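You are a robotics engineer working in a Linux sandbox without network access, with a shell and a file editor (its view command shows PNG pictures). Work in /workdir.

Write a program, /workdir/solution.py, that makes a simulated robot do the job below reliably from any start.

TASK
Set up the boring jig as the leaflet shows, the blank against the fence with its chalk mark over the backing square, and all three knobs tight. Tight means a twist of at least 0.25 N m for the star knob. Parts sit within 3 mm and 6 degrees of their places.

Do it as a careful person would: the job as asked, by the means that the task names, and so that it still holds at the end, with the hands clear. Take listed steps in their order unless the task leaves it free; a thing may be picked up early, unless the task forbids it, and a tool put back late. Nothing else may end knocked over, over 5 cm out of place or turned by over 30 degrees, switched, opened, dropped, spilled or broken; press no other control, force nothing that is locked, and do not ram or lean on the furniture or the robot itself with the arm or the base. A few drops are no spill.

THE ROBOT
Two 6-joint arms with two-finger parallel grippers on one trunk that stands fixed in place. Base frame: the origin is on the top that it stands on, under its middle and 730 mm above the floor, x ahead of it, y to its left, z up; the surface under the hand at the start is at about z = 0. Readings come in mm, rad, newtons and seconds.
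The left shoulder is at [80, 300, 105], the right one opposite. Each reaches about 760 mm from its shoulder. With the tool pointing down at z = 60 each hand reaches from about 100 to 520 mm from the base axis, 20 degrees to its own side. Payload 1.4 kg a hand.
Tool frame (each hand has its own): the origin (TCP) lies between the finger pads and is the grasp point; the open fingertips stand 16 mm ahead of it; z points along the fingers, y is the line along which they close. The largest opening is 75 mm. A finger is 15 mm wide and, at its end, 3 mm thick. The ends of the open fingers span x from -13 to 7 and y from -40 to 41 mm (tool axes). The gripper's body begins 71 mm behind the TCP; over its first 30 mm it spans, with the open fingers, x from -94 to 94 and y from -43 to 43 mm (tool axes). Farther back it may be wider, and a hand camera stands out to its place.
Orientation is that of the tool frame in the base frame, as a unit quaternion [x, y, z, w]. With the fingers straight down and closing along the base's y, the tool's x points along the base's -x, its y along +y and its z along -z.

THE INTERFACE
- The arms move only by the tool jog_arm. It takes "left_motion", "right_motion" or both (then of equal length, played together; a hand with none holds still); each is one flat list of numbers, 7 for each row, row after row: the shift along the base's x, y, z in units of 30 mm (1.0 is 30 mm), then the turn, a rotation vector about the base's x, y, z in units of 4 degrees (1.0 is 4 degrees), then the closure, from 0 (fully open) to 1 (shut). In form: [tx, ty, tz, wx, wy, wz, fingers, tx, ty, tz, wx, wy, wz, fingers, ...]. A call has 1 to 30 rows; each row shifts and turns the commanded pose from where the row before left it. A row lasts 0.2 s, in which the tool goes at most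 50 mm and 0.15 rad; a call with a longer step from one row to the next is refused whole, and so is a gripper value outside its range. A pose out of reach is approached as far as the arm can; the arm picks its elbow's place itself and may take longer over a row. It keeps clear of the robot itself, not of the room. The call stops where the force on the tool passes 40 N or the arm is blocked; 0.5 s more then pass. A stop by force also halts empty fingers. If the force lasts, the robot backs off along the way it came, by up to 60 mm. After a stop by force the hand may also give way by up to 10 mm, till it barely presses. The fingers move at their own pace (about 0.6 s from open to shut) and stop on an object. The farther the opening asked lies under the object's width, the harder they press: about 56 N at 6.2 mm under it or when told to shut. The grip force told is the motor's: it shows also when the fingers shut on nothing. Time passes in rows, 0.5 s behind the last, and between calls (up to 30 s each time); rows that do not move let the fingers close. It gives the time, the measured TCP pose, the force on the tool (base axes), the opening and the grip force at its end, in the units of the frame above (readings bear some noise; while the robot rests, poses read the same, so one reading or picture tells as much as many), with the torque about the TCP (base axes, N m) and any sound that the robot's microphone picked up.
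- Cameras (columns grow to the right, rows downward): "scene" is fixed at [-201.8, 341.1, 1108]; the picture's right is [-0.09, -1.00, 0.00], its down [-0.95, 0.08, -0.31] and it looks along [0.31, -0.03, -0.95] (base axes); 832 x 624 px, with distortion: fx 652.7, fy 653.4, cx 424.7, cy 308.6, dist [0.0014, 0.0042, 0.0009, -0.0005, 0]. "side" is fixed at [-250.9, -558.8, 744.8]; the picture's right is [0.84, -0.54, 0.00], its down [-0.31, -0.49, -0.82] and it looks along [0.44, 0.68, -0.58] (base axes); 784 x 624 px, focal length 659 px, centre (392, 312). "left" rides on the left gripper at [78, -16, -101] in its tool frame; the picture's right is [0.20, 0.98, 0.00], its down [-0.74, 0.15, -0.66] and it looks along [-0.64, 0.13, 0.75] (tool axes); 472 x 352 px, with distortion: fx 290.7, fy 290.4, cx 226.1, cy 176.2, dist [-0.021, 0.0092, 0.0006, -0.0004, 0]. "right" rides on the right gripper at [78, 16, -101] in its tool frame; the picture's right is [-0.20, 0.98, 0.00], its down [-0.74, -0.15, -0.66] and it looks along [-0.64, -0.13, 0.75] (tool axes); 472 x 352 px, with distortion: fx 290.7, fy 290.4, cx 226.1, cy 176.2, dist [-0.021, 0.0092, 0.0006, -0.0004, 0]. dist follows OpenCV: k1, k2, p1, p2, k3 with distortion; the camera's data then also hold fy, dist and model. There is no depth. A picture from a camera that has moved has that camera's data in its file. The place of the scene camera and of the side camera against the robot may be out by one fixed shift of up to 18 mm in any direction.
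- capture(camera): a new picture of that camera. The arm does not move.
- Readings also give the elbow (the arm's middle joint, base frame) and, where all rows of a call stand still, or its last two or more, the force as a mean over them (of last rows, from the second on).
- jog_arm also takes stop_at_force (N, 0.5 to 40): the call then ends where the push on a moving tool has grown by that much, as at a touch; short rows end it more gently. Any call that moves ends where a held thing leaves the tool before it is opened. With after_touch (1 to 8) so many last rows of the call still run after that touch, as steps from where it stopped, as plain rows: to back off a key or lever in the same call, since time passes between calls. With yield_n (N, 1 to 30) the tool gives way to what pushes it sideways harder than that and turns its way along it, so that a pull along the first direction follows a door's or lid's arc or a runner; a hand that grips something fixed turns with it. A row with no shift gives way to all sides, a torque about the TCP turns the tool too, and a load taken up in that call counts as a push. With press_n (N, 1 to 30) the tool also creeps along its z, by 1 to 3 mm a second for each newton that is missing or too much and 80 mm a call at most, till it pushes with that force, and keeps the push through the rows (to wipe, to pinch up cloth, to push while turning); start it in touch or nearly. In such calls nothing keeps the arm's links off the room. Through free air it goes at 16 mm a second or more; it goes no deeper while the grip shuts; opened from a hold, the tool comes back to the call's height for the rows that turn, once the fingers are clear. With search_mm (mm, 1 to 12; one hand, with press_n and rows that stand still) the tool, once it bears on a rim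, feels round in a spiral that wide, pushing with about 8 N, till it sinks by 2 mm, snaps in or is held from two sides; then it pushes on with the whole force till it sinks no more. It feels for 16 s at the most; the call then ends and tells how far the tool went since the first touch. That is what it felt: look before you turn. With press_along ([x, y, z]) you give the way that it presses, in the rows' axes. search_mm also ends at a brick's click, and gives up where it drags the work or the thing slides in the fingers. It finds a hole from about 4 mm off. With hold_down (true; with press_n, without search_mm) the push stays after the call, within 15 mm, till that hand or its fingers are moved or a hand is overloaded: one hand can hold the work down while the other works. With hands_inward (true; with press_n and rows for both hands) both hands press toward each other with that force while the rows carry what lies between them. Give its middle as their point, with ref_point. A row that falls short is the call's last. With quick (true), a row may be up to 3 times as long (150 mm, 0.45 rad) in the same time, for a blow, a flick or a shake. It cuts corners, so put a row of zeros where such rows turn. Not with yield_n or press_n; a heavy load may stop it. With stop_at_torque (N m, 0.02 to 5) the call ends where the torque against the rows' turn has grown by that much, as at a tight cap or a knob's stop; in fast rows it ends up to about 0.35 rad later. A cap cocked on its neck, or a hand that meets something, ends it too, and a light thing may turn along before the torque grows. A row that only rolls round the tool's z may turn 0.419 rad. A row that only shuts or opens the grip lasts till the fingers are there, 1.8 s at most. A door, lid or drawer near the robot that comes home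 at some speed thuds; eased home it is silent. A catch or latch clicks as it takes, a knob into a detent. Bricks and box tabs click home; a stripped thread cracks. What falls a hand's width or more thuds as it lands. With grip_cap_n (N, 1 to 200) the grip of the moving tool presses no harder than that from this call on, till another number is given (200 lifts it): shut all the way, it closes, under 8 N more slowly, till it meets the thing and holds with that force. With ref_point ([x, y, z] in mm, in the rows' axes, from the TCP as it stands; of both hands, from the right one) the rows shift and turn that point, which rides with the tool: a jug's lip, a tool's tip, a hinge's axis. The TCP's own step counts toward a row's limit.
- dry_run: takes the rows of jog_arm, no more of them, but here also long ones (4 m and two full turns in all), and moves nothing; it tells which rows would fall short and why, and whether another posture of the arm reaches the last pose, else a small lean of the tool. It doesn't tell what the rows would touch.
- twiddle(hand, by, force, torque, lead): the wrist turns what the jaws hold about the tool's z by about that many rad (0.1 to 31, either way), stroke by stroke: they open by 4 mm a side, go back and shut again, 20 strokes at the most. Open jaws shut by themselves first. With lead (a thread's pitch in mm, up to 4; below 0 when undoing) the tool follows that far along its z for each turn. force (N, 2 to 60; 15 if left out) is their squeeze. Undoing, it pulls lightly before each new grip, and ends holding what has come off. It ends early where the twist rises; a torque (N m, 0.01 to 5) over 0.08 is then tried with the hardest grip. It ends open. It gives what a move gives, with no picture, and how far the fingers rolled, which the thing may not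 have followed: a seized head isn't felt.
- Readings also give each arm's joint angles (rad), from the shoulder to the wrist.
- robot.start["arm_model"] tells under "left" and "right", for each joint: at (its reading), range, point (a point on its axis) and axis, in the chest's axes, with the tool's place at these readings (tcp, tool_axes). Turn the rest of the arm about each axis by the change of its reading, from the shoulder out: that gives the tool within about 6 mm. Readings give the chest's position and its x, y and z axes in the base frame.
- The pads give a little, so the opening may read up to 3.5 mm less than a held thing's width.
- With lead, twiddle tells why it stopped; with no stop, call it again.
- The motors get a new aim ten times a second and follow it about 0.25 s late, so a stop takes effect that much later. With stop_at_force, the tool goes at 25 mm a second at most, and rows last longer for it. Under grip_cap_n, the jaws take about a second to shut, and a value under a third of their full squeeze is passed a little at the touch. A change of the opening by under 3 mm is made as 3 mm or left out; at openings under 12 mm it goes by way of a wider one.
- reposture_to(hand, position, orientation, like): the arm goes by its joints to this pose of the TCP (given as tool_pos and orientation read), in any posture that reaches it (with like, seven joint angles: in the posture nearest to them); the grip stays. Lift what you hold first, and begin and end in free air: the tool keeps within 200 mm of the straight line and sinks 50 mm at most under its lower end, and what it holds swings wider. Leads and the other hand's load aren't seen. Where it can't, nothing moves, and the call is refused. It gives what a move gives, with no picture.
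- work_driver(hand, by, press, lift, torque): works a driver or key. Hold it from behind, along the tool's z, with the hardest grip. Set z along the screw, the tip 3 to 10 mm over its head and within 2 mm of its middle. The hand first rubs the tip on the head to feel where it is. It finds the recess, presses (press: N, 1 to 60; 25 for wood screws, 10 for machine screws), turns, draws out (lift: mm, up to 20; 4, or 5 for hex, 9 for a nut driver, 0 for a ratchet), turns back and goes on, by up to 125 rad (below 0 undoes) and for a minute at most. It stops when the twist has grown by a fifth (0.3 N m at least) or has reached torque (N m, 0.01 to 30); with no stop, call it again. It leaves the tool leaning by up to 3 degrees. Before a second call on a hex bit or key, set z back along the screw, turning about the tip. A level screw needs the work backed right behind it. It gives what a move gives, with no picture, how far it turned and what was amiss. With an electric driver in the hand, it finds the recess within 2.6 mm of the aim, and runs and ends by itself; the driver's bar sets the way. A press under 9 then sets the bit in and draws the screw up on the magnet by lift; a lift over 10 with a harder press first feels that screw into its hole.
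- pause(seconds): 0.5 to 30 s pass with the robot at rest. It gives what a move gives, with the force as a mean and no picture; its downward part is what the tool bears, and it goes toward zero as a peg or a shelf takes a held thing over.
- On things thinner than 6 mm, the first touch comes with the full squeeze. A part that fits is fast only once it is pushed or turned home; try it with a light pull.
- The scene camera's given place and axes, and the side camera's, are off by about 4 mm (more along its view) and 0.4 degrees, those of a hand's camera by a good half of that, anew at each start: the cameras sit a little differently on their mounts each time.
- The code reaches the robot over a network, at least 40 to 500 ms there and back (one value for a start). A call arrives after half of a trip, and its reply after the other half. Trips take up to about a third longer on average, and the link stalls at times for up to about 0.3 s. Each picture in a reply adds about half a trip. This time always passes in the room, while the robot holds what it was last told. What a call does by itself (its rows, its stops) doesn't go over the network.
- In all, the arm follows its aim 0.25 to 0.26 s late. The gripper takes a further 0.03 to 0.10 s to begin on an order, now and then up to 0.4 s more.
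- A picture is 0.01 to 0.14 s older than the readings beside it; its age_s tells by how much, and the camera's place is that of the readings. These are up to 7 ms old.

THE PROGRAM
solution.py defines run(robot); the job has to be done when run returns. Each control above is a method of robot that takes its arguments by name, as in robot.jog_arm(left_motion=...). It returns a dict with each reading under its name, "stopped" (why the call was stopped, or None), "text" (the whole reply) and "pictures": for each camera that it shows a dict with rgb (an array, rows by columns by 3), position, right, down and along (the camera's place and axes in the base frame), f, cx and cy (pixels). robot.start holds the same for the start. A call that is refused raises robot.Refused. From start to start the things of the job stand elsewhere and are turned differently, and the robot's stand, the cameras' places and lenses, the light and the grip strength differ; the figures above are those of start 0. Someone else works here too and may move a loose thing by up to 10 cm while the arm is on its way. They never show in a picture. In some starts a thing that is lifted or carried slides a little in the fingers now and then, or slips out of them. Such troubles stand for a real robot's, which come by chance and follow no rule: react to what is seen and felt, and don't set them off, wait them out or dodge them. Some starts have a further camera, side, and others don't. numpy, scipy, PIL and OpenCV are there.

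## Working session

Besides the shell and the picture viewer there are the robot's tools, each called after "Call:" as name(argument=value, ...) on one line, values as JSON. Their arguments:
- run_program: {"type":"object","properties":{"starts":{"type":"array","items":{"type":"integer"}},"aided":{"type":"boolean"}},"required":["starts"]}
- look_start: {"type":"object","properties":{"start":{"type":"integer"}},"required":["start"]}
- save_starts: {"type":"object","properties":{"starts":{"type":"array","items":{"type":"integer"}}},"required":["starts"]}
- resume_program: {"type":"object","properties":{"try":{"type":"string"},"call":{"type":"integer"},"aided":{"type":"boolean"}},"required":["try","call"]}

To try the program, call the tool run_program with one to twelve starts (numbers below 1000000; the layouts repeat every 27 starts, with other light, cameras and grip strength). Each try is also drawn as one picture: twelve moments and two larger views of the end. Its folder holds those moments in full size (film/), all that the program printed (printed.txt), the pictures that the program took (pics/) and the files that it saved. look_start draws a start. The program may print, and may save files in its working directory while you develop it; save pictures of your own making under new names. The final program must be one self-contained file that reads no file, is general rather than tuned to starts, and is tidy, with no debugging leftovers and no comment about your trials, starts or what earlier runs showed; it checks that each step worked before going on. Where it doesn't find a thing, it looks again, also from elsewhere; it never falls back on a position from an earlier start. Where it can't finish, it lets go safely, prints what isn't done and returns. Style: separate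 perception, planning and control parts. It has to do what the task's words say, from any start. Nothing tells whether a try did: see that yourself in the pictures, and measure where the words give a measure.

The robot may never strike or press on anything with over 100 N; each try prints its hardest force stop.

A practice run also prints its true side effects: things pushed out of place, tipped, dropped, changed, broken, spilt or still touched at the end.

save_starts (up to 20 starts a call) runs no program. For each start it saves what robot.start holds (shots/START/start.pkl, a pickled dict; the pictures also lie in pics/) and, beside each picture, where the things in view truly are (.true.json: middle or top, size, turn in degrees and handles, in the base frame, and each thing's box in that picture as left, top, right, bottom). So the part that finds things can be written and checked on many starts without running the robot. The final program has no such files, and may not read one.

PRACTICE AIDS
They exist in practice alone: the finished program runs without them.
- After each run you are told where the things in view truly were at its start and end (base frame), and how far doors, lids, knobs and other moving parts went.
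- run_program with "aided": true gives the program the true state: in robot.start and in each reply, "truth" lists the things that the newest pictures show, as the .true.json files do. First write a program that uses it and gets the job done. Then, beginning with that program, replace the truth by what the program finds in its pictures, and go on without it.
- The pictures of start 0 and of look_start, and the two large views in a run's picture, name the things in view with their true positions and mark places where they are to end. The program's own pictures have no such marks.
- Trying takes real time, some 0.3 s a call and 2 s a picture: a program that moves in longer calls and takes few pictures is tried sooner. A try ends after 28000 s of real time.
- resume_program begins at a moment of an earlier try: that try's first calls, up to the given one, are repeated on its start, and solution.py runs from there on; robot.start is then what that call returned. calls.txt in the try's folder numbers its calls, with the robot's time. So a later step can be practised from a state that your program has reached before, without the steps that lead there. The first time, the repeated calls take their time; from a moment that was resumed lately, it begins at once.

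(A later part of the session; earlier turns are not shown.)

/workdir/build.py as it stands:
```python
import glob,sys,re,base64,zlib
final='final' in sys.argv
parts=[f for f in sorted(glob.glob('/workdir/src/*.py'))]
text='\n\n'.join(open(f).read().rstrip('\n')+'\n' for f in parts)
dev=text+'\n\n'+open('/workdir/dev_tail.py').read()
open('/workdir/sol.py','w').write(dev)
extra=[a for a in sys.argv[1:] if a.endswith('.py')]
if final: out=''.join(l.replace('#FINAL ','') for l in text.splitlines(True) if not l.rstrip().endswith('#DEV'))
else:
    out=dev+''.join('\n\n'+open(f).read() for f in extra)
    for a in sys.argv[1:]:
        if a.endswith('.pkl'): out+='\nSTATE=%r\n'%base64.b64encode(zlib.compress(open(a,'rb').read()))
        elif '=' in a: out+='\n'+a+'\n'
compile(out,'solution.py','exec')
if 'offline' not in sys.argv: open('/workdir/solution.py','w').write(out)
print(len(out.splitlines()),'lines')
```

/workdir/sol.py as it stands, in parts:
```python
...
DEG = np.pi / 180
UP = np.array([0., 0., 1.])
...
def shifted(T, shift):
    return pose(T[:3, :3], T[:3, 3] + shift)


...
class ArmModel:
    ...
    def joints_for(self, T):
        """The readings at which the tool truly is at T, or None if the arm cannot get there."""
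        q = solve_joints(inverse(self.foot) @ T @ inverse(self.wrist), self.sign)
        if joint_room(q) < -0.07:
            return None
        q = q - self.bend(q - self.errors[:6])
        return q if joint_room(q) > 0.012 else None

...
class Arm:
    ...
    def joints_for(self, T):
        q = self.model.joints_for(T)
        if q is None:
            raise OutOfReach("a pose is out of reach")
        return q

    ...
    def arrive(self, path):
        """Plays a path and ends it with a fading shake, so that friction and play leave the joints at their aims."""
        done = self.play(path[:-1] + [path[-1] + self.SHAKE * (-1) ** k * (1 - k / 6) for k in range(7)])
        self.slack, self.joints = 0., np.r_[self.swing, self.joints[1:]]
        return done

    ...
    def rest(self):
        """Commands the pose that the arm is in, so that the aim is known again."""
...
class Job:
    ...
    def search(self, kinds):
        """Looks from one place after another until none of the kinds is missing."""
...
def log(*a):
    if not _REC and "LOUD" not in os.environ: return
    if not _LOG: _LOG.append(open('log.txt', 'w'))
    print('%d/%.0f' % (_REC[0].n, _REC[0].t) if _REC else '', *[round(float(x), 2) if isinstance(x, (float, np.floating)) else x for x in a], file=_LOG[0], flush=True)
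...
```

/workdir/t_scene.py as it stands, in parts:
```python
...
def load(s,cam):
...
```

```bash
cd /workdir && grep -v travel runs/028_start181/log.txt | cut -c1-200
```

```text
4/17 -1.88 1.44 True [-0.15 -0.18  0.21 -0.07 -0.18 -0.11] [0.32 0.77 0.29] None time: 17.3
5/19 -1.88 1.47 True [ 0.01  0.02  0.18 -0.25 -0.04 -0.11] [ 0.11 -0.64 -0.87] None time: 19.4
6/21 -1.88 1.5 True [ 0.11 -0.26  0.57 -0.33  0.06  0.06] [-0.8   0.12 -0.61] None time: 21.4
7/23 -1.88 1.53 True [ 0.06 -0.15 -0.35  0.39 -0.18  0.06] [-1.12  0.08  2.49] None time: 23.4
8/25 back [ 0.11 -0.21  0.36 -0.19 -0.05  0.05] [-1.15 -0.18 -0.1 ]
10/31 -1.0 1.44 True [-0.07 -0.52  0.59 -0.3  -0.17 -0.12] [-0.37  0.8   1.01] None time: 30.9
11/33 -1.0 1.47 True [-0.02 -0.38  0.2  -0.22  0.04  0.24] [0.12 0.19 1.84] None time: 32.9
12/35 -1.0 1.5 True [-0.06 -0.36  0.16  0.06  0.06  0.11] [-0.09  1.26  1.81] None time: 35.0
13/37 -1.0 1.53 True [-0.05 -0.24  0.4  -0.22  0.05  0.  ] [0.15 0.69 0.  ] None time: 37.0
14/39 back [-0.04 -0.53  0.6  -0.45 -0.07  0.12] [-0.16  0.39  1.18]
16/45 0 1.44 True [-0.21 -0.31  0.28 -0.2   0.07  0.11] [1.28 1.04 0.9 ] None time: 44.7
17/47 0 1.47 True [-0.02 -0.33 -0.01 -0.03  0.16  0.  ] [0.5  0.36 2.25] None time: 46.7
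18/49 0 1.5 True [ 0.1  -0.23  0.17 -0.06  0.06  0.11] [-0.72  0.04  0.82] None time: 48.7
19/51 0 1.53 True [-0.04 -0.16  0.04 -0.02  0.05 -0.11] [0.32 0.39 0.83] None time: 50.8
20/53 back [ 0.16 -0.11  0.42 -0.31  0.21  0.12] [-0.63 -0.27 -1.02]
22/58 1.0 1.44 True [-0.05 -0.19  0.09 -0.01  0.17  0.  ] [0.56 0.69 0.83] None time: 58.5
23/60 1.0 1.47 True [-0.1  -0.26  0.37 -0.18  0.07 -0.  ] [0.57 0.92 0.18] None time: 60.5
24/62 1.0 1.5 True [ 0.07 -0.05 -0.7   0.44  0.05  0.17] [-0.19 -0.51  3.27] None time: 62.5
25/64 1.0 1.53 True [ 0.03 -0.08 -0.41  0.29  0.07  0.11] [ 0.02 -0.08  2.24] None time: 64.5
26/67 back [ 0.11  0.26 -0.62  0.39  0.06  0.17] [-0.36 -0.82  0.82]
28/72 1.88 1.44 True [ 0.13 -0.18  0.3  -0.09  0.05  0.22] [-1.    0.1  -0.13] None time: 72.1
29/74 1.88 1.47 True [-0.01 -0.06 -0.3   0.21  0.08  0.  ] [0.26 0.14 1.72] None time: 74.1
30/76 1.88 1.5 True [ 0.09  0.07 -0.41  0.03  0.05  0.12] [ 0.17 -1.29  1.39] None time: 76.1
31/78 1.88 1.53 True [ 0.15  0.06  0.01 -0.05  0.16  0.11] [-0.45 -0.53 -0.54] None time: 78.2
32/80 back [ 0.07 -0.43  0.26 -0.1   0.05 -0.05] [-0.76  0.45  2.11]
```

```bash
cd /workdir && cat > x32.py <<'E'
def experiment(job, d):
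    h = job.hands; arm = h.arms[0]
    log(arm.joints, np.degrees(arm.trim), np.degrees(arm.aim_joints - arm.joints))
    q0 = arm.joints_for(shifted(arm.tool, UP * 6))
    def go(q, name):
        done = arm.arrive([q])
        log(name, done, np.degrees(q - arm.joints), (arm.aim - arm.read_pose)[:3, 3], arm.force, arm.reply['stopped'], arm.reply['text'].split('\n')[0][:150])
    go(q0, 'q0')
    for k in (1, 2, 3, 4):
        go(q0 + np.array([0, 1, -1, 1, 0, 0]) * k * DEG * 0.75, 'mix %d' % k)
    go(q0, 'q0')
    for k in (1, 2, 3):
        go(q0 + np.array([0, 0, 0, 1, 0, 0]) * k * DEG, 'j4 %d' % k)
    go(q0, 'q0')
    for k in (1, 2, 3):
        go(q0 + np.array([0, 0, -1, 0, 0, 0]) * k * DEG, 'j3 %d' % k)
    go(q0, 'q0')
    arm.rest()
    go(q0, 'q0 rested')
    for k in (1, 2, 3):
        go(q0 + np.array([0, 1, -1, 1, 0, 0]) * k * DEG * 0.75, 'mix %d' % k)
    log(arm.reply['text'])
E
python3 build.py x32.py runs/025_start178/state_0125.pkl
```

```text
2844 lines
```

Call:
resume_program(try="025_start178", call=125)

```text
start 178: the program ran to its end; ended at 332 s after 19 calls; force stops 0; side effects: jig washer0 is still touched; picture: runs/029_start178/film.png
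truly, at the start (base frame, mm): backing square middle [210.0, -154.0, 6.0], turned -71.0 degrees; beech fence middle [428.0, 21.0, 15.0], turned -87.0 degrees; washer middle [319.0, 319.0, 25.0], turned -88.0 degrees; stop pin middle [443.0, 434.0, 18.0], turned 106.0 degrees; washer middle [269.0, 317.0, 25.0], turned -88.0 degrees; stop pin middle [99.0, -6.0, 18.0], turned -86.0 degrees; opener blank middle [258.0, -310.0, 11.0], turned 89.0 degrees; heel block middle [133.0, -189.0, 13.0], turned -141.0 degrees; clamp bar middle [431.0, -192.0, 7.0], turned -145.0 degrees; star knob middle [412.0, 362.0, 14.0], turned 112.0 degrees; star knob middle [492.0, 307.0, 12.0], turned 124.0 degrees; star knob middle [365.0, 236.0, 27.0], turned -180.0 degrees; knob board middle [328.0, 287.0, 14.0], turned -88.0 degrees; cross screwdriver middle [338.0, -425.0, 15.0], turned 0.0 degrees; stop holder middle [208.0, 285.0, 10.0], turned -90.0 degrees; cast opener middle [258.0, -515.0, 17.0], turned 0.0 degrees
truly, at the end (base frame, mm): backing square middle [288.0, 80.0, 32.0], turned 0.0 degrees; beech fence middle [332.0, 51.0, 53.0], turned -90.0 degrees; washer middle [325.0, -65.0, 88.0], turned -148.0 degrees; stop pin middle [443.0, 434.0, 18.0], turned 106.0 degrees; washer middle [331.0, 165.0, 70.0], turned -116.0 degrees; stop pin middle [99.0, -6.0, 18.0], turned -86.0 degrees; opener blank middle [258.0, -310.0, 11.0], turned 89.0 degrees; heel block middle [133.0, -189.0, 13.0], turned -141.0 degrees; clamp bar middle [431.0, -192.0, 7.0], turned -145.0 degrees; star knob middle [412.0, 362.0, 14.0], turned 112.0 degrees; star knob middle [492.0, 307.0, 12.0], turned 124.0 degrees; star knob middle [365.0, 237.0, 27.0], turned -180.0 degrees; jig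 base middle [278.0, 50.0, 41.0], turned -90.0 degrees; cast opener middle [258.0, -515.0, 17.0], turned 0.0 degrees; cross screwdriver middle [338.0, -425.0, 15.0], turned 0.0 degrees; jig leaflet middle [614.0, -76.0, 133.0], turned -87.0 degrees
```

```bash
cd /workdir && grep -v travel runs/029_start178/log.txt | cut -c1-200 | head -40
```

```text
125/0 [ 1.04  0.7   0.95  1.46  1.58 -1.88] [ 0.19  0.59 -1.06  0.59  0.21  0.25] [ 0.02  0.66 -1.49  0.84  0.27  0.07]
126/296 q0 True [-0.05  0.77 -1.97  1.06 -0.03  0.  ] [ 1.48 -1.86  2.92] [  5.7 -10.3   3.3] None time: 295.9
127/298 mix 1 True [-0.08  1.41 -2.52  1.19  0.21 -0.18] [ 2.96 -2.65  0.73] [-1.5  2.1 -0.3] None time: 297.9
128/300 mix 2 True [ 0.09  0.93 -2.17  1.4   0.08 -0.01] [ 0.41 -1.67  2.54] [ 1.  -2.4  0. ] None time: 300.0
129/302 mix 3 True [ 0.01  0.85 -1.6   0.79  0.22 -0.  ] [ 1.58 -1.58  0.75] [-0.2  0.9  0.1] None time: 302.0
130/304 mix 4 True [ 0.05  1.25 -2.6   1.43  0.2   0.11] [ 1.58 -2.34  2.1 ] [-1.3  0.9 -0.2] None time: 304.1
131/306 q0 True [ 0.11  0.96 -1.96  1.15  0.26  0.09] [ 0.92 -1.78  1.63] [-0.5 -0.1 -0.5] None time: 306.1
132/308 j4 1 True [ 0.13  0.99 -2.53  1.39  0.25  0.27] [ 1.22 -2.6   3.95] [ 1.1 -0.6 -0.2] None time: 308.1
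133/310 j4 2 True [ 0.09  1.15 -2.66  1.45  0.2   0.1 ] [ 1.49 -2.77  3.3 ] [ 0.1 -0.9  0. ] None time: 310.1
134/312 j4 3 True [ 0.2   1.11 -1.79  1.11  0.28  0.39] [ 0.16 -1.59 -0.16] [ 0.9 -0.7  0.6] None time: 312.2
135/314 q0 True [ 0.13  0.83 -1.63  0.86  0.2   0.22] [ 0.65 -1.91  1.12] [-0.9  0.6 -0.9] None time: 314.2
136/316 j3 1 True [ 0.15  1.21 -2.    0.83  0.19  0.28] [ 1.16 -3.19 -0.1 ] [ 5.6 -9.3  3.5] None time: 316.2
137/318 j3 2 True [ 0.11  1.32 -2.95  1.62  0.21  0.28] [ 1.39 -2.8   3.24] [ 5.3 -9.4  2.1] None time: 318.3
138/320 j3 3 True [ 0.15  1.33 -2.55  1.35  0.19  0.21] [ 0.89 -2.8   1.33] [-0.6  0.9 -1.2] None time: 320.3
139/322 q0 True [ 0.29  1.15 -2.22  1.21  0.18  0.39] [-0.14 -3.1   1.31] [  6.1 -10.7   3.5] None time: 322.3
139/322    adrift [-0.14 -3.1   1.31] [  6.1 -10.7   3.5]
140/323    rested [ 0.06 -0.59 -0.1 ]
141/325 q0 rested True [-0.01 -0.14  0.34 -0.44 -0.04 -0.02] [ 0.34 -0.58 -0.38] [-7.3 11.7 -5.7] None time: 325.4
142/327 mix 1 True [ 0.22 -0.06 -0.28  0.25  0.21  0.28] [-1.02 -0.46  1.82] [ 0.  -0.9  0.2] None time: 327.4
143/330 mix 2 True [ 0.01  0.15 -0.6   0.44  0.1   0.11] [0.28 0.01 1.54] [-3.3  6.7 -3.1] None time: 329.5
144/332 mix 3 True [-0.07  0.06 -0.09  0.07  0.09 -0.29] [ 0.71  0.21 -0.05] [ 0.4 -1.1 -0.6] None time: 331.5
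144/332 time: 331.5
left_tool_pos: [328.0, -72.2, 104.6]
left_orientation: [0.993, 0.115, -0.001, -0.008]
left_contact_force: [0.4, -1.1, -0.6]
left_torque: [-0.02, 0.0, 0.03]
left_opening: 22.8
left_grip_force: 57.1
left_joint angles: [1.04, 0.747, 0.0, 0.88, 1.531, 1.576, -1.871]
left_elbow: [161.1, 128.1, 299.0]
right_tool_pos: [201.1, -467.7, 211.0]
right_orientation: [0.422, 0.902, -0.04, 0.085]
right_contact_force: [-0.5, 0.0, 0.2]
right_torque: [-0.01, -0.01, -0.04]
right_opening: 75.0
right_grip_force: 0.1
right_joint angles: [-0.873, -0.148, 0.0, 1.597, 1.503, 1.571, 0.002]
right_elbow: [48.0, -286.1, 366.0]
left joints allow a turn about the tool's z of: [0.175, 0.0]
chest position: [-0.2, 0.1, 104.9]
```

```bash
cd /workdir && cat > t_trim.py <<'E'
import glob,re,numpy as np
for d in sorted(glob.glob('runs/02[45]_*')):
    T=[];M=[];ad=0
    for l in open(d+'/log.txt'):
        ad+='adrift' in l
        m=re.search(r'settle \[(.*?)\] \[(.*?)\]',l)
        if m: M.append(np.array(m.group(1).split(),float)); T.append(np.array(m.group(2).split(),float))
    T=np.abs(T);M=np.array(M)
    sat=T.max(1)>1.49
    print(d[5:],len(T),'sat',sat.sum(),'>1.2',(T.max(1)>1.2).sum(),'rests',ad,'miss all %.2f'%np.linalg.norm(M[~sat,:2],axis=1).mean(),'sat %.2f'%(np.linalg.norm(M[sat,:2],axis=1).mean() if sat.any() else 0), np.percentile(T,90,axis=0).round(2))
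E
python3 t_trim.py
```

```text
024_start135 106 sat 23 >1.2 28 rests 5 miss all 0.77 sat 1.38 [0.66 0.69 1.5  1.5  0.44 0.8 ]
024_start136 139 sat 0 >1.2 1 rests 15 miss all 1.49 sat 0.00 [0.37 0.67 0.57 0.54 0.56 0.64]
024_start137 45 sat 0 >1.2 0 rests 0 miss all 0.64 sat 0.00 [0.34 0.38 0.54 0.3  0.18 0.54]
024_start139 24 sat 0 >1.2 0 rests 0 miss all 0.71 sat 0.00 [0.48 0.36 0.31 0.24 0.21 0.56]
024_start142 62 sat 0 >1.2 0 rests 1 miss all 0.67 sat 0.00 [0.23 0.42 0.59 0.55 0.24 0.74]
024_start145 103 sat 0 >1.2 2 rests 0 miss all 0.82 sat 0.00 [0.25 0.43 0.82 0.96 0.26 0.62]
024_start146 187 sat 131 >1.2 131 rests 1 miss all 0.83 sat 3.75 [1.5  0.45 1.5  1.5  0.65 1.5 ]
024_start148 62 sat 0 >1.2 6 rests 0 miss all 0.62 sat 0.00 [0.27 0.39 0.66 0.4  0.16 1.14]
024_start149 57 sat 0 >1.2 0 rests 0 miss all 0.89 sat 0.00 [0.16 0.46 0.48 0.34 0.18 0.99]
024_start153 74 sat 0 >1.2 0 rests 0 miss all 0.76 sat 0.00 [0.43 0.73 0.74 0.37 0.2  0.88]
024_start155 53 sat 0 >1.2 4 rests 1 miss all 0.72 sat 0.00 [0.28 0.35 0.34 0.26 0.17 0.96]
024_start158 62 sat 0 >1.2 0 rests 0 miss all 0.73 sat 0.00 [0.51 0.47 0.34 0.27 0.22 0.99]
025_start166 51 sat 3 >1.2 4 rests 0 miss all 0.71 sat 0.51 [0.31 0.32 0.56 0.36 0.15 0.48]
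025_start167 60 sat 0 >1.2 0 rests 0 miss all 0.67 sat 0.00 [0.33 0.32 0.5  0.42 0.16 0.64]
025_start170 51 sat 0 >1.2 0 rests 0 miss all 0.60 sat 0.00 [0.18 0.48 0.55 0.22 0.13 0.86]
025_start171 71 sat 0 >1.2 0 rests 0 miss all 0.97 sat 0.00 [0.22 0.39 0.75 0.38 0.28 0.66]
025_start177 59 sat 0 >1.2 1 rests 0 miss all 0.60 sat 0.00 [0.22 0.47 0.58 0.39 0.25 0.8 ]
025_start178 76 sat 51 >1.2 53 rests 1 miss all 0.98 sat 3.82 [0.36 1.5  1.5  1.5  0.21 0.38]
025_start179 51 sat 0 >1.2 0 rests 0 miss all 0.67 sat 0.00 [0.17 0.52 0.65 0.37 0.15 0.91]
025_start181 40 sat 0 >1.2 0 rests 0 miss all 0.79 sat 0.00 [0.25 0.35 0.54 0.4  0.12 0.67]
025_start183 25 sat 0 >1.2 0 rests 0 miss all 0.68 sat 0.00 [0.22 0.6  0.42 0.23 0.17 0.32]
025_start184 71 sat 2 >1.2 13 rests 0 miss all 0.78 sat 2.57 [0.56 1.05 0.55 0.92 1.14 1.24]
025_start187 36 sat 0 >1.2 0 rests 0 miss all 0.90 sat 0.00 [0.3  0.3  0.4  0.38 0.32 0.78]
025_start188 57 sat 0 >1.2 0 rests 0 miss all 0.65 sat 0.00 [0.51 0.34 0.53 0.42 0.15 0.63]
```

```bash
cd /workdir && cat src/4_vision.py | sed -n 1,110p; cat src/5_search.py
```

```text
# ======================================================================================
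# Perception: pictures and shape fitting
# ======================================================================================

def camera_pose(picture):
    """The camera's pose as the robot reports it."""
    axes = np.array([picture["right"], picture["down"], picture["along"]]).T
    return pose(Rotation.from_matrix(axes).as_matrix(), picture["position"])


class View:
    """A picture with its camera's pose and a mask of what the robot hides in it."""

    def __init__(self, picture, T):
        self.rgb = picture["rgb"]
        self.focal = np.array([picture["f"], picture.get("fy", picture["f"])])
        self.centre = np.array([picture["cx"], picture["cy"]])
        self.lens = picture.get("dist", np.zeros(5))
        self.T = T
        self.tone = cv2.GaussianBlur(np.sqrt(self.rgb.astype(np.float32) / 255), (0, 0), 0.7)
        self.hidden = np.zeros(self.rgb.shape[:2], np.uint8)
        self.bench_colour = np.zeros(3)

    @property
    def eye(self):
        return self.T[:3, 3]

    def depth(self, points):
        return (points - self.eye) @ self.T[:3, 2]

    def scale(self, point):
        """Pixels per mm at a point."""
        return self.focal[0] / max(self.depth(point), 20)

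    def pixels(self, points):
        local = (points - self.eye) @ self.T[:3, :3]
        x, y = np.moveaxis(local[..., :2] / np.maximum(local[..., 2:], 1), -1, 0)
        x, y = np.clip(x, -4, 4), np.clip(y, -4, 4)
        k1, k2, p1, p2 = self.lens[:4]
        r2 = np.minimum(x * x + y * y, 2)
        radial = 1 + k1 * r2 + k2 * r2 * r2
        bent = np.stack([x * radial + 2 * p1 * x * y + p2 * (r2 + 2 * x * x),
                         y * radial + p1 * (r2 + 2 * y * y) + 2 * p2 * x * y], -1)
        return bent * self.focal + self.centre

    def point_at(self, uv, z):
        """The point at height z that shows at pixel uv."""
        aim = np.array(uv, float)
        for _ in range(3):
            ray = self.T[:3, :3] @ np.r_[(aim - self.centre) / self.focal, 1]
            aim += uv - self.pixels(self.eye + 100 * ray)
        return self.eye + ray * (z - self.eye[2]) / min(ray[2], -1e-3)

    def shows(self, uv):
        """Whether the pixels lie in the picture and are not hidden by the robot."""
        rows, columns = self.hidden.shape
        u, v = np.round(uv[..., 0]).astype(int), np.round(uv[..., 1]).astype(int)
        inside = (u >= 2) & (v >= 2) & (u < columns - 2) & (v < rows - 2)
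        return inside & (self.hidden[np.clip(v, 0, rows - 1), np.clip(u, 0, columns - 1)] == 0)

    def paint(self, image, points, grow=0):
        """Marks what lies before the camera of a convex set of points in an image, grown by some pixels."""
        ahead = self.depth(points) - 25
        front, back = points[ahead > 0, None], points[ahead <= 0]
        share = ahead[ahead > 0, None] / (ahead[ahead > 0, None] - ahead[ahead <= 0])
        points = np.vstack([front[:, 0], (front + share[..., None] * (back - front)).reshape(-1, 3)])
        if len(points) > 2:
            hull = cv2.convexHull(np.round(self.pixels(points) * 8).astype(np.int32))
            cv2.fillConvexPoly(image, hull, 1, shift=3)
            if grow >= 1:
                cv2.polylines(image, [hull], True, 1, 2 * round(grow), shift=3)

    def hide_solids(self, solids, margin):
        for solid in solids:
            self.paint(self.hidden, solid.corners, margin * self.scale(solid.corners.mean(0)))

    def hide_balls(self, spheres, margin):
        for *centre, radius in spheres:
            centre = np.array(centre)
            if self.depth(centre) > radius + 20:
                u, v = self.pixels(centre)
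                cv2.circle(self.hidden, (round(u), round(v)), round((radius + margin) * self.scale(centre)), 1, -1)

    def without(self, things, others=()):
        """A copy in which the edges of known things are hidden too, so that they cannot be taken for another's."""
        view = copy.copy(self)
        marks = np.zeros_like(self.hidden)
        for thing in things:
            u, v = np.round(visible_edges(self, thing.kind.shape, thing.T, others, 1)[1]).astype(int).T
            marks[v, u] = 1
        view.hidden = self.hidden | cv2.dilate(marks, np.ones((4, 4), np.uint8))
        return view


def sample(image, uv):
    uv = uv.astype(np.float32)
    return cv2.remap(image, uv[..., 0], uv[..., 1], cv2.INTER_LINEAR, borderMode=cv2.BORDER_REPLICATE)


def visible_edges(view, shape, T, others=(), spacing=3.0):
    """The shape's edge samples that the view shows: points in the shape, pixels and pixel normals."""
    eye = apply(inverse(T), view.eye)
    edges = shape.edges(eye)
    edges = edges[::max(1, round(spacing / (1.5 * view.scale(T[:3, 3]))))]
    points = apply(T, edges[:, :3])
    uv = view.pixels(points)
    keep = view.shows(uv) & (view.depth(points) > 20)
    edges, points, uv = edges[keep], points[keep], uv[keep]
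    keep = np.ones(len(edges), bool)
    for solid in shape.solids:
# ======================================================================================
# Perception: finding things
# ======================================================================================

def log_colour(tone):
    """Warmth (red over blue), tint (both over green) and lightness of square-root encoded pixels, as logs."""
    red, green, blue = np.moveaxis(np.log(tone ** 2 * 255 + 4), -1, 0)
    return np.stack([red - blue, red + blue - 2 * green, green], -1)


def colour_odds(colours, colour, gloss=0.22):
    """How well bench-relative colours agree with one colour; shade makes a surface darker and warmer."""
    warmth, tint, light = np.moveaxis(colours - colour, -1, 0)
    shade = np.maximum(-light, 0)
    spread = (((warmth - 0.12 * shade) / (0.055 + 0.15 * abs(colour[0]) + 0.04 * shade)) ** 2
              + (tint / (0.03 + 0.2 * abs(colour[1]))) ** 2 + (light / np.where(light < 0, 0.4, gloss)) ** 2)
    return (1 + spread / 8) ** -4


def likeness(colours, kind):
    """From 0 to 1: how sure it is that bench-relative colours belong to the kind."""
    odds = colour_odds(colours, kind.colour, 0.7 if kind is WASHER else 0.22)
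    return odds / (odds + colour_odds(colours, (0, 0, 0)) + 0.06)


def bench_colour(view, covered):
    """The colour of the bench top where the given solids leave it bare, or None if too little of it shows."""
    grid = np.stack(np.meshgrid(np.arange(0, 500, 8.), np.arange(-800, 800, 8.), [0.]), -1).reshape(-1, 3)
    grid = grid[view.shows(view.pixels(grid)) & (view.depth(grid) > 50)]
    for solid in covered:
        grid = grid[~solid.hides(view.eye, grid, skin=-8)]
    if len(grid) < 150:
        return None
    colours = log_colour(sample(cv2.blur(view.tone, (5, 5)), view.pixels(grid)[:, None])[:, 0])
    middle = np.median(colours, axis=0)
    for width in (0.14, 0.07, 0.04):
        near = np.linalg.norm((colours - middle) * (1, 1, 0.1), axis=1) < width
        middle = np.median(colours[near], axis=0) if near.any() else middle
    return middle


class Overhead:
    """A part of a picture redrawn on a level plane, where a thing's top keeps its shape wherever it lies."""

    def __init__(self, view, centre, extent, z, cell):
        self.view, self.z, self.cell = view, z, cell
        counts = np.ceil(np.broadcast_to(extent, 2) / cell).astype(int)
        self.corner = np.asarray(centre[:2]) - counts * cell
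        xs, ys = (self.corner[k] + cell * np.arange(2 * counts[k] + 1) for k in (0, 1))
        points = np.stack(np.meshgrid(xs, ys, [z]), -1)[:, :, 0]
        uv = view.pixels(points)
        blur = 0.4 * cell * view.scale(np.r_[centre[:2], z])
        self.shown = view.shows(uv) & (view.depth(points) > 20)
        self.tone = sample(cv2.GaussianBlur(view.tone, (0, 0), blur) if blur > 0.6 else view.tone, uv)

    def cells(self, points):
        """Where the sight lines to the points cross the plane, in cells."""
        rays = points - self.view.eye
        crossing = self.view.eye[:2] + rays[:, :2] * (self.z - self.view.eye[2]) / np.minimum(rays[:, 2:], -5)
        return (crossing - self.corner) / self.cell

    def cover(self, solids):
        """A mask of the cells in which the solids show."""
        mask = np.zeros(self.shown.shape, np.uint8)
        for solid in solids:
            outline = np.round(np.clip(self.cells(solid.corners), -2000, 2000) * 8).astype(np.int32)
            cv2.fillConvexPoly(mask, cv2.convexHull(outline), 1, shift=3)
        return mask

    def features(self, kind, others):
        """Three layers: likeness to the kind's colour, and the direction of edges as a doubled angle."""
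        gx, gy = cv2.Sobel(self.tone, -1, 1, 0) / 4, cv2.Sobel(self.tone, -1, 0, 1) / 4
        energy = (gx * gx + gy * gy).sum(2) + 0.04 ** 2
        alike = likeness(log_colour(self.tone) - self.view.bench_colour, kind)
        layers = np.dstack([alike, (gx * gx - gy * gy).sum(2) / energy, 2 * (gx * gy).sum(2) / energy])
        layers[~self.shown] = (0.2, 0, 0)
        layers[cv2.dilate(self.cover(others), np.ones((3, 3), np.uint8)) > 0] = 0
        return cv2.GaussianBlur(layers.astype(np.float32), (0, 0), 0.7)

    def template(self, shape, T):
        """What the shape at T should give in the feature layers, and the cell of the template's corner."""
        spread = self.cells(apply(T, shape.corners))
        low = np.floor(spread.min(0)).astype(int) - 5
        size = np.ceil(spread.max(0)).astype(int) + 6 - low
        inside = np.zeros(size[::-1], np.uint8)
        for solid in shape.solids:
            outline = np.round((self.cells(apply(T, solid.corners)) - low) * 8).astype(np.int32)
            cv2.fillConvexPoly(inside, cv2.convexHull(outline), 1, shift=3)
        core = cv2.erode(inside, np.ones((3, 3), np.uint8))
        ring = cv2.dilate(inside, np.ones((7, 7), np.uint8)) - inside
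        layers = np.zeros((*inside.shape, 3), np.float32)
        layers[..., 0] = core / max(core.sum(), 1) - ring / ring.sum()
        eye = apply(inverse(T), self.view.eye)
        edges = shape.edges(eye)[::max(1, int(self.cell / 1.5))]
        for solid in shape.solids:
            edges = edges[~solid.hides(eye, edges[:, :3])]
        at = self.cells(apply(T, edges[:, :3]))
        dx, dy = unit(self.cells(apply(T, edges[:, :3] + 0.2 * edges[:, 3:])) - at).T
        u, v = np.round(at - low).astype(int).T
        np.add.at(layers[..., 1:], (v, u), np.c_[dy * dy - dx * dx, -2 * dx * dy] / len(edges))
        return layers, low


def search_cell(kind):
    """The cell size of an overhead picture that suits the kind."""
    length, width = np.sort(np.ptp(kind.shape.corners, axis=0))[:0:-1]
    return float(np.clip(np.sqrt(length * width) / 22, 1.3, 8))


def resting_poses(kind, rest, at, floor=0., yaws=None):
    """The poses of a kind in one of its rests at a place, in steps of yaw that a search can tell apart."""
    R, height = rest
    upright = abs(R[2, 2]) > 0.99
    step = min(1.6 * search_cell(kind) / kind.shape.radius, 20 * DEG)
    if upright and not kind.folds:
        yaws = [0.]
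    elif yaws is None:
        span = 2 * np.pi / (kind.folds if upright else 1)
        yaws = np.linspace(0, span, int(span / step) + 1, endpoint=False)
    else:
        yaws = np.linspace(*yaws, int((yaws[1] - yaws[0]) / step) + 2)
    spins = [0.] if upright or kind.folds < 6 else [0., np.pi / kind.folds]
    return [pose(rot_z(yaw) @ R @ rot_z(spin), (*at[:2], floor + height)) for yaw in yaws for spin in spins]


def best_matches(view, kind, poses, radius, count=1, others=(), by_colour=1.):
    """Slides each of the poses by up to the radius and gives the best (score, pose) pairs, apart from each other."""
    shape, first, cell = kind.shape, poses[0], search_cell(kind)
    top = apply(first, shape.corners)[:, 2].max()
    z = top if abs(first[2, 2]) > 0.99 and kind is not BASE else first[2, 3]
    slide = np.ceil(np.broadcast_to(radius, 2) / cell).astype(int)
    slant = np.linalg.norm(first[:2, 3] - view.eye[:2]) / max(view.eye[2] - top, 30)
    border = shape.radius + min(1.5 * top * slant, 2 * shape.radius) + 8 * cell
    plane = Overhead(view, first[:3, 3], slide * cell + border, z, cell)
    features = plane.features(kind, others) * np.float32([by_colour, 1, 1])
    maps = np.zeros((len(poses), *(2 * slide[::-1] + 1)), np.float32)
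    for i, T in enumerate(poses):
        if np.abs(plane.cells(apply(T, shape.corners)) - plane.cells(T[None, :3, 3])).max() < border / cell - 7:
            template, low = plane.template(shape, T)
            (u0, v0), (u1, v1) = low - slide, low + slide + template.shape[1::-1]
            if min(u0, v0) >= 0 and u1 <= features.shape[1] and v1 <= features.shape[0]:
                maps[i] = cv2.matchTemplate(features[v0:v1, u0:u1], template, cv2.TM_CCORR)
    which, scores = maps.argmax(0), maps.max(0)
    found = []
    for _ in range(count):
        v, u = np.unravel_index(scores.argmax(), scores.shape)
        found.append((float(scores[v, u]), shifted(poses[which[v, u]], np.r_[((u, v) - slide) * cell, 0])))
        cv2.circle(scores, (int(u), int(v)), int(0.8 * shape.radius / cell), -1., -1)
    return found


def colour_contrast(view, kind, T, others=()):
    """How much more the shape's area has the kind's colour than its surroundings; the share and pixels of it in view."""
    inside, covered = np.zeros_like(view.hidden), np.zeros_like(view.hidden)
    for solid in kind.shape.solids:
        view.paint(inside, apply(T, solid.corners))
    for solid in others:
        view.paint(covered, solid.corners)
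    area = cv2.contourArea(cv2.convexHull(view.pixels(apply(T, kind.shape.corners)).astype(np.float32)))
    width = int(np.clip(np.sqrt(area) / 8, 2, 8))
    ring = cv2.dilate(inside, np.ones((2 * width + 1,) * 2, np.uint8)) > cv2.dilate(inside, np.ones((3, 3), np.uint8))
    open_ = (view.hidden == 0) & (covered == 0)
    inside = (inside > 0) & open_
    if inside.sum() < 10:
        return 0., 0., 0
    means = [likeness(log_colour(view.tone[part]) - view.bench_colour, kind).sum() / max(part.sum(), 1)
             for part in (inside, ring & open_)]
    return means[0] - 0.7 * means[1], min(inside.sum() / area, 1.), inside.sum()


@dataclass
class Sighting:
    """A thing as one picture shows it; merit runs from 0 (not there) to about 1."""
    T: np.ndarray
    merit: float
    support: float
    contrast: float
    share: float


def confirm(view, kind, T, prior, others=()):
    """Fits the kind near T and rates how well the picture bears it out."""
    reach = np.clip(2 * search_cell(kind) * view.scale(T[:3, 3]), 3, 8)
    fit = fit_shape([view], kind.shape, T, prior, others, (reach, 0.7 * reach, 2.5, 2, 2))
    contrast, share, area = colour_contrast(view, kind, fit.T, others)
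    merit = fit.support / 0.7 * np.clip(contrast / 0.55, 0, 1.2) * min(1, 0.3 + 1.4 * max(share, area / 12000))
    return Sighting(fit.T, merit, fit.support, contrast, share)


def slid_lengthwise(view, kind, T, expected, others=()):
    """Slides a long thing along itself to where most of its edges show, which its long sides alone leave open."""
    def evidence(option):
        _, uv, normals = visible_edges(view, kind.shape, option, others, 1)
        offsets, contrast = nearest_edges(view, uv, normals, 2) if len(uv) else np.zeros((2, 0))
        return (edge_trust(contrast) / (1 + (offsets / 1.2) ** 2) ** 2 - 0.35).sum() - 0.03 * distance(option, expected)

    flips = [T, T @ pose(rot_z(np.pi))] if kind.folds == 1 else [T]
    reach = 0.9 * kind.shape.radius
    return max((flip @ pose(at=(shift, 0, 0)) for flip in flips for shift in np.arange(-reach, reach, 1.5)), key=evidence)
```

```bash
cd /workdir && cat > t_rng.py <<'E'
import json,glob,numpy as np
R=[]
for s in range(27):
    th={}
    for f in glob.glob('shots/%d/pics/*.true.json'%s):
        d=json.load(open(f))
        d=d if isinstance(d,list) else d.get('things',d)
        for t in d:
            p=t.get('middle') or t.get('top')
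            th[(t['name'],tuple(np.round(p)))]=p
    base=[p for (n,_),p in th.items() if n=='jig base']
    if not base: print(s,'no base');continue
    for (n,_),p in th.items():
        if n in('backing square','beech fence','washer','stop pin','opener blank','heel block','clamp bar','star knob'): R.append((p[0],p[1],p[0]-base[0][0],p[1]-base[0][1]))
R=np.array(R);print(R.min(0),R.max(0))
E
python3 t_rng.py; ls runs/025_start183 | grep state; grep -n "search\|TROUBLE\|survey" runs/025_start183/log.txt | cut -c1-220 | head -50
```

```text
state_0024.pkl
state_0037.pkl
state_0050.pkl
state_0060.pkl
state_0075.pkl
state_0085.pkl
state_0097.pkl
state_0107.pkl
state_0121.pkl
state_0131.pkl
state_0204.pkl
state_0214.pkl
state_0286.pkl
state_0319.pkl
state_0335.pkl
33:23/70   search ['stop pin']
34:24/70   search []
35:24/70 survey [('base', 277, 149, 38, 1.0), ('aflet', 552, 112, 138, 1.0), ('board', 341, 394, 7, 1.23), ('fence', 407, 153, 14, 1.52), ('blank', 296, -213, 11, 1.18), ('older', 206, 385, 9, 1.23), ('p bar', 366, -54, 
289:339/857 TROUBLE the stop pin is not where it was
291:342/867   search ['stop pin']
292:343/867   search ['stop pin']
293:344/867   search ['stop pin']
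294:345/867   search ['stop pin']
296:347/906   search ['stop pin']
298:349/913   search ['stop pin']
300:351/923   search ['stop pin']
302:353/931   search ['stop pin']
304:355/940   search ['stop pin']
306:357/948   search ['stop pin']
308:359/957   search ['stop pin']
339:383/1028   search ['stop pin']
341:385/1034   search ['stop pin']
343:387/1044   search ['stop pin']
344:387/1044 TROUBLE no stop pin is to be seen
347:390/1057   search ['stop pin']
348:391/1057   search ['stop pin']
349:392/1057   search ['stop pin']
350:393/1057   search ['stop pin']
352:395/1095   search ['stop pin']
355:398/1110   search ['stop pin']
357:400/1116   search ['stop pin']
359:402/1124   search ['stop pin']
361:404/1134   search ['stop pin']
363:406/1141   search ['stop pin']
365:408/1148   search ['stop pin']
367:410/1157   search ['stop pin']
369:412/1167   search ['stop pin']
371:414/1176   search ['stop pin']
372:414/1176 TROUBLE no stop pin is to be seen
375:417/1190   search ['stop pin']
376:418/1190   search ['stop pin']
377:419/1190   search ['stop pin']
378:420/1190   search ['stop pin']
380:422/1228   search ['stop pin']
383:425/1242   search ['stop pin']
385:427/1249   search ['stop pin']
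387:429/1256   search ['stop pin']
389:431/1265   search ['stop pin']
391:433/1272   search ['stop pin']
393:435/1279   search ['stop pin']
395:437/1287   search ['stop pin']
397:439/1297   search ['stop pin']
399:441/1306   search ['stop pin']
400:441/1306 TROUBLE no stop pin is to be seen
403:444/1319   search ['stop pin']AttributeError: 'NoneType' object has no attribute 'rint'

The above exception was the direct cause of the following exception:

Traceback (most recent call last):
  File "/workdir/t_rng.py", line 10, in <module>
    th[(t['name'],tuple(np.round(p)))]=p
                        ~~~~~~~~^^^
TypeError: loop of ufunc does not support argument 0 of type NoneType which has no callable rint method
```

```bash
cd /workdir && head -c 700 shots/3/pics/*scene*.true.json; echo; cat t_sv.py; cat t_plan.py
```

```text
{"time_s": 0.0, "things": [{"name": "backing square", "centre": [228.0, 183.0, 6.0], "size": [50.0, 50.0, 12.0], "yaw": 49.0, "tilt": 0, "foot_top_z": [0.0, 12.0], "box": [431, 377, 465, 412]}, {"name": "beech fence", "centre": [439.0, 396.0, 15.0], "size": [280.0, 40.0, 30.0], "yaw": -88.0, "tilt": 0, "foot_top_z": [0.0, 30.0], "box": [352, 197, 479, 291]}, {"name": "washer", "centre": [333.0, 726.0, 25.0], "size": [24.0, 23.0, 3.0], "yaw": -92.0, "tilt": 0, "foot_top_z": [23.0, 26.0], "box": [244, 190, 256, 201]}, {"name": "stop pin", "centre": [146.0, 607.0, 18.0], "size": [20.0, 20.0, 36.0], "yaw": 28.0, "tilt": 0, "foot_top_z": [0.0, 36.0], "box": [230, 296, 243, 309]}, {"name": "washer
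from t_scene import *
import sol
sol.log=lambda *a:None
class R: pass
def truths(s):
    out=[]
    for ss in (s%27,s%27+27):
      for cam in ('scene','side','left','right'):
        try: tr=json.load(open('shots/%d/pics/000_%s.true.json'%(ss,cam)))['things']
        except Exception: continue
        for t in tr:
            if t['name'] in N and not any(np.linalg.norm(np.subtract(t['centre'],c['centre']))<8 for c in out): out.append(t)
    return out
def first(s):
    r=R(); r.start=pickle.load(open('shots/%d/start.pkl'%s,'rb')); job=Job(r); eyes,world=job.eyes,job.world; views=[]
    for camera in eyes.fixed_cameras:
        view = eyes.fixed_view(camera, r.start["pictures"][camera])
        seen = eyes.base_in(view, world.base and world.base.T)
        if seen is not None:
            if world.base is None: world.set_base(pose(rot_z(-np.pi/2),(228 if seen[0,3]<253 else 278,round(seen[1,3]/50)*50 if abs(seen[1,3]-round(seen[1,3]/50)*50)<20 else seen[1,3],38)))
            eyes.register(camera, view, seen); views.append(view)
    eyes.find_leaflet(views)
    for view in views: eyes.scan(view,eyes.missing())
    return job,views
if __name__=='__main__':
  for s in range(int(sys.argv[1]),int(sys.argv[2])):
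    t0=time.time(); job,views=first(s); tr=truths(s); res=[]
    for stage in (0,1):
        if stage:
            for v in views: job.eyes.scan(v,job.eyes.missing(),thorough=True)
        bad=[]
        for th in job.world.things:
            if th.kind in N.values():
                c=[t for t in tr if N[t['name']] is th.kind]
                d=min([np.linalg.norm(th.T[:2,3]-t['centre'][:2]) for t in c] or [999])
                if d>14: bad.append('%s(%d,%d,%d m%.2f%s)'%(th.kind.name.split()[-1],*th.T[:3,3],th.merit,'?' if len(c)<STOCK[th.kind] else ''))
        res.append('false %s miss %s'%(bad,[k.name.split()[-1] for k in job.eyes.missing()]))
    print(s,len(views),res[0],'||',res[1] if res[1]!=res[0] else '=',round(time.time()-t0),flush=True)
from t_scene import *
from sol import *
import sol,time,os
class R: pass
Arm.may_reach=lambda s,a,q,o: Planner([s],None).clearance(s,q,o,GUARDED+MAST,floor=-100,other_arm=False)>0
def truth_world(s):
    fn='v/world_%d.pkl'%s
    d=pickle.load(open('shots/%d/start.pkl'%s,'rb')); r=R(); r.start=d
    arms=[Arm(r,x) for x in SIDES]; w=World(); eyes=Eyes(r,arms,w)
    for a in arms: a.model.mount=inverse(a.read_pose)@camera_pose(d['pictures'][a.side])
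    if os.path.exists(fn):
        L=sol._U(open(fn,'rb')).load(); w.set_base(L[0].T); w.things+=L[1:]; return arms,w
    v=eyes.fixed_view('scene',d['pictures']['scene']); B=eyes.base_in(v)
    T=pose(rot_z(-np.pi/2),(228 if B[0,3]<253 else 278,B[1,3] if B[1,3]>420 else round(B[1,3]/50)*50,38)); w.set_base(T); eyes.register('scene',v,B); eyes.find_leaflet([v]); eyes.scan(v,[BOARD])
    seen=[]
    for ss in (s,s+27):
      for cam in ('scene','side','left','right'):
        try: tr=json.load(open('shots/%d/pics/000_%s.true.json'%(ss,cam)))['things']
        except Exception: continue
        for t in tr:
            k=N.get(t['name'])
            if k is None or any(np.linalg.norm(np.subtract(t['centre'],c))<8 for c in seen): continue
            seen.append(t['centre']); yaw=t['yaw']*DEG+(np.pi/2 if k is BAR else 0)
            w.things.append(Thing(k,pose(rot_z(yaw)@rot_x(t['tilt']*DEG),t['centre'])))
    for th in w.things:
        if th.kind in (KNOB,PIN) and th.T[2,2]<.9:
            best=[]
            for ss,cam in ((s,'scene'),(s,'side'),(s+27,'scene'),(s+27,'side')):
                try: d2=pickle.load(open('shots/%d/start.pkl'%ss,'rb')); v=eyes.fixed_view(cam,d2['pictures'][cam])
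                except Exception: continue
                v.hidden[:]=0; B=eyes.base_in(v,w.base.T)
                if B is not None: v.T=w.base.T@inverse(B)@v.T
                k=int(np.argmin([abs(R[2,2]-th.T[2,2]) for R,_ in th.kind.rests]))
                best+=detect(v,th.kind,th.T[:3,3],10,1,(),0.,k)
            b=max(best,key=lambda x:x.merit); print('  tilted',s,th.kind.name,np.round([x.merit for x in best],2),b.T[:3,2],b.T[:3,3]); th.T=pose(b.T[:3,:3],th.T[:3,3])
    sol._P(open(fn,'wb')).dump(w.things)
    return arms,w
if __name__=='__main__':
  for s in map(int,sys.argv[1:]):
    arms,w=truth_world(s); pl=Planner(arms,w); out=[]; t0=time.time()
    min(arms,key=lambda arm: np.linalg.norm(shoulder(arm.sign)-w.base.T[:3,3]-(0,60,0))).model.calibrated=True
    for st in leaflet_steps():
        done=False; txt=''
        for th in sorted(w.loose(st.kind),key=lambda t:-t.T[2,2]):
            for k in range(6):
                th.T=tidied(th.kind,th.T)
                p=pl.next_move(th,st)
                if p is None:
                    h=pl.haul(th)
                    if h: txt+='haul%s%s '%(h.arm.side[0],h.shift[:2].astype(int)); th.T=shifted(th.T,h.shift); h.arm.model.calibrated=True; continue
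                    txt+='NONE%s '%th.T[:3,3].astype(int); break
                p.arm.model.calibrated=True
                txt+='%s%+d/%.0f '%(p.arm.side[0],p.grasp.pitch,p.cost)+('' if p.step.seat[2,2]>.99 else '>%d '%np.degrees(np.arccos(p.step.seat[2,2]))); th.T=w.base.T@p.step.seat
                if p.step is st: done=True; break
            if done: break
        if not done:
            th=(w.loose(st.kind) or [Thing(st.kind,None)])[0]
            if th not in w.things: w.things.append(th)
        th.seat=st.seat
        if st.kind is BLANK:
            th.seat=shifted(st.seat,(0,-12,0)); w.set_base(w.base.T); c=pl.push(th,w.base.T[:3,1]*12,asides=(0,10,20)); txt+='push '+(c.arm.side[0] if c else 'NONE'); th.seat=st.seat
        w.set_base(w.base.T)
        if st.kind is KNOB:
            c=pl.wrench(th); txt+='T'+('%s%+d:%d'%(c[0].side[0],c[1].pitch,np.degrees(c[2][1]-c[2][0])+.5) if c else 'NONE')
        out.append(st.kind.name.split()[-1][:3]+':'+txt.strip())
    print(s,w.base.T[:2,3].astype(int),'|'.join(out),round(time.time()-t0),flush=True)
```

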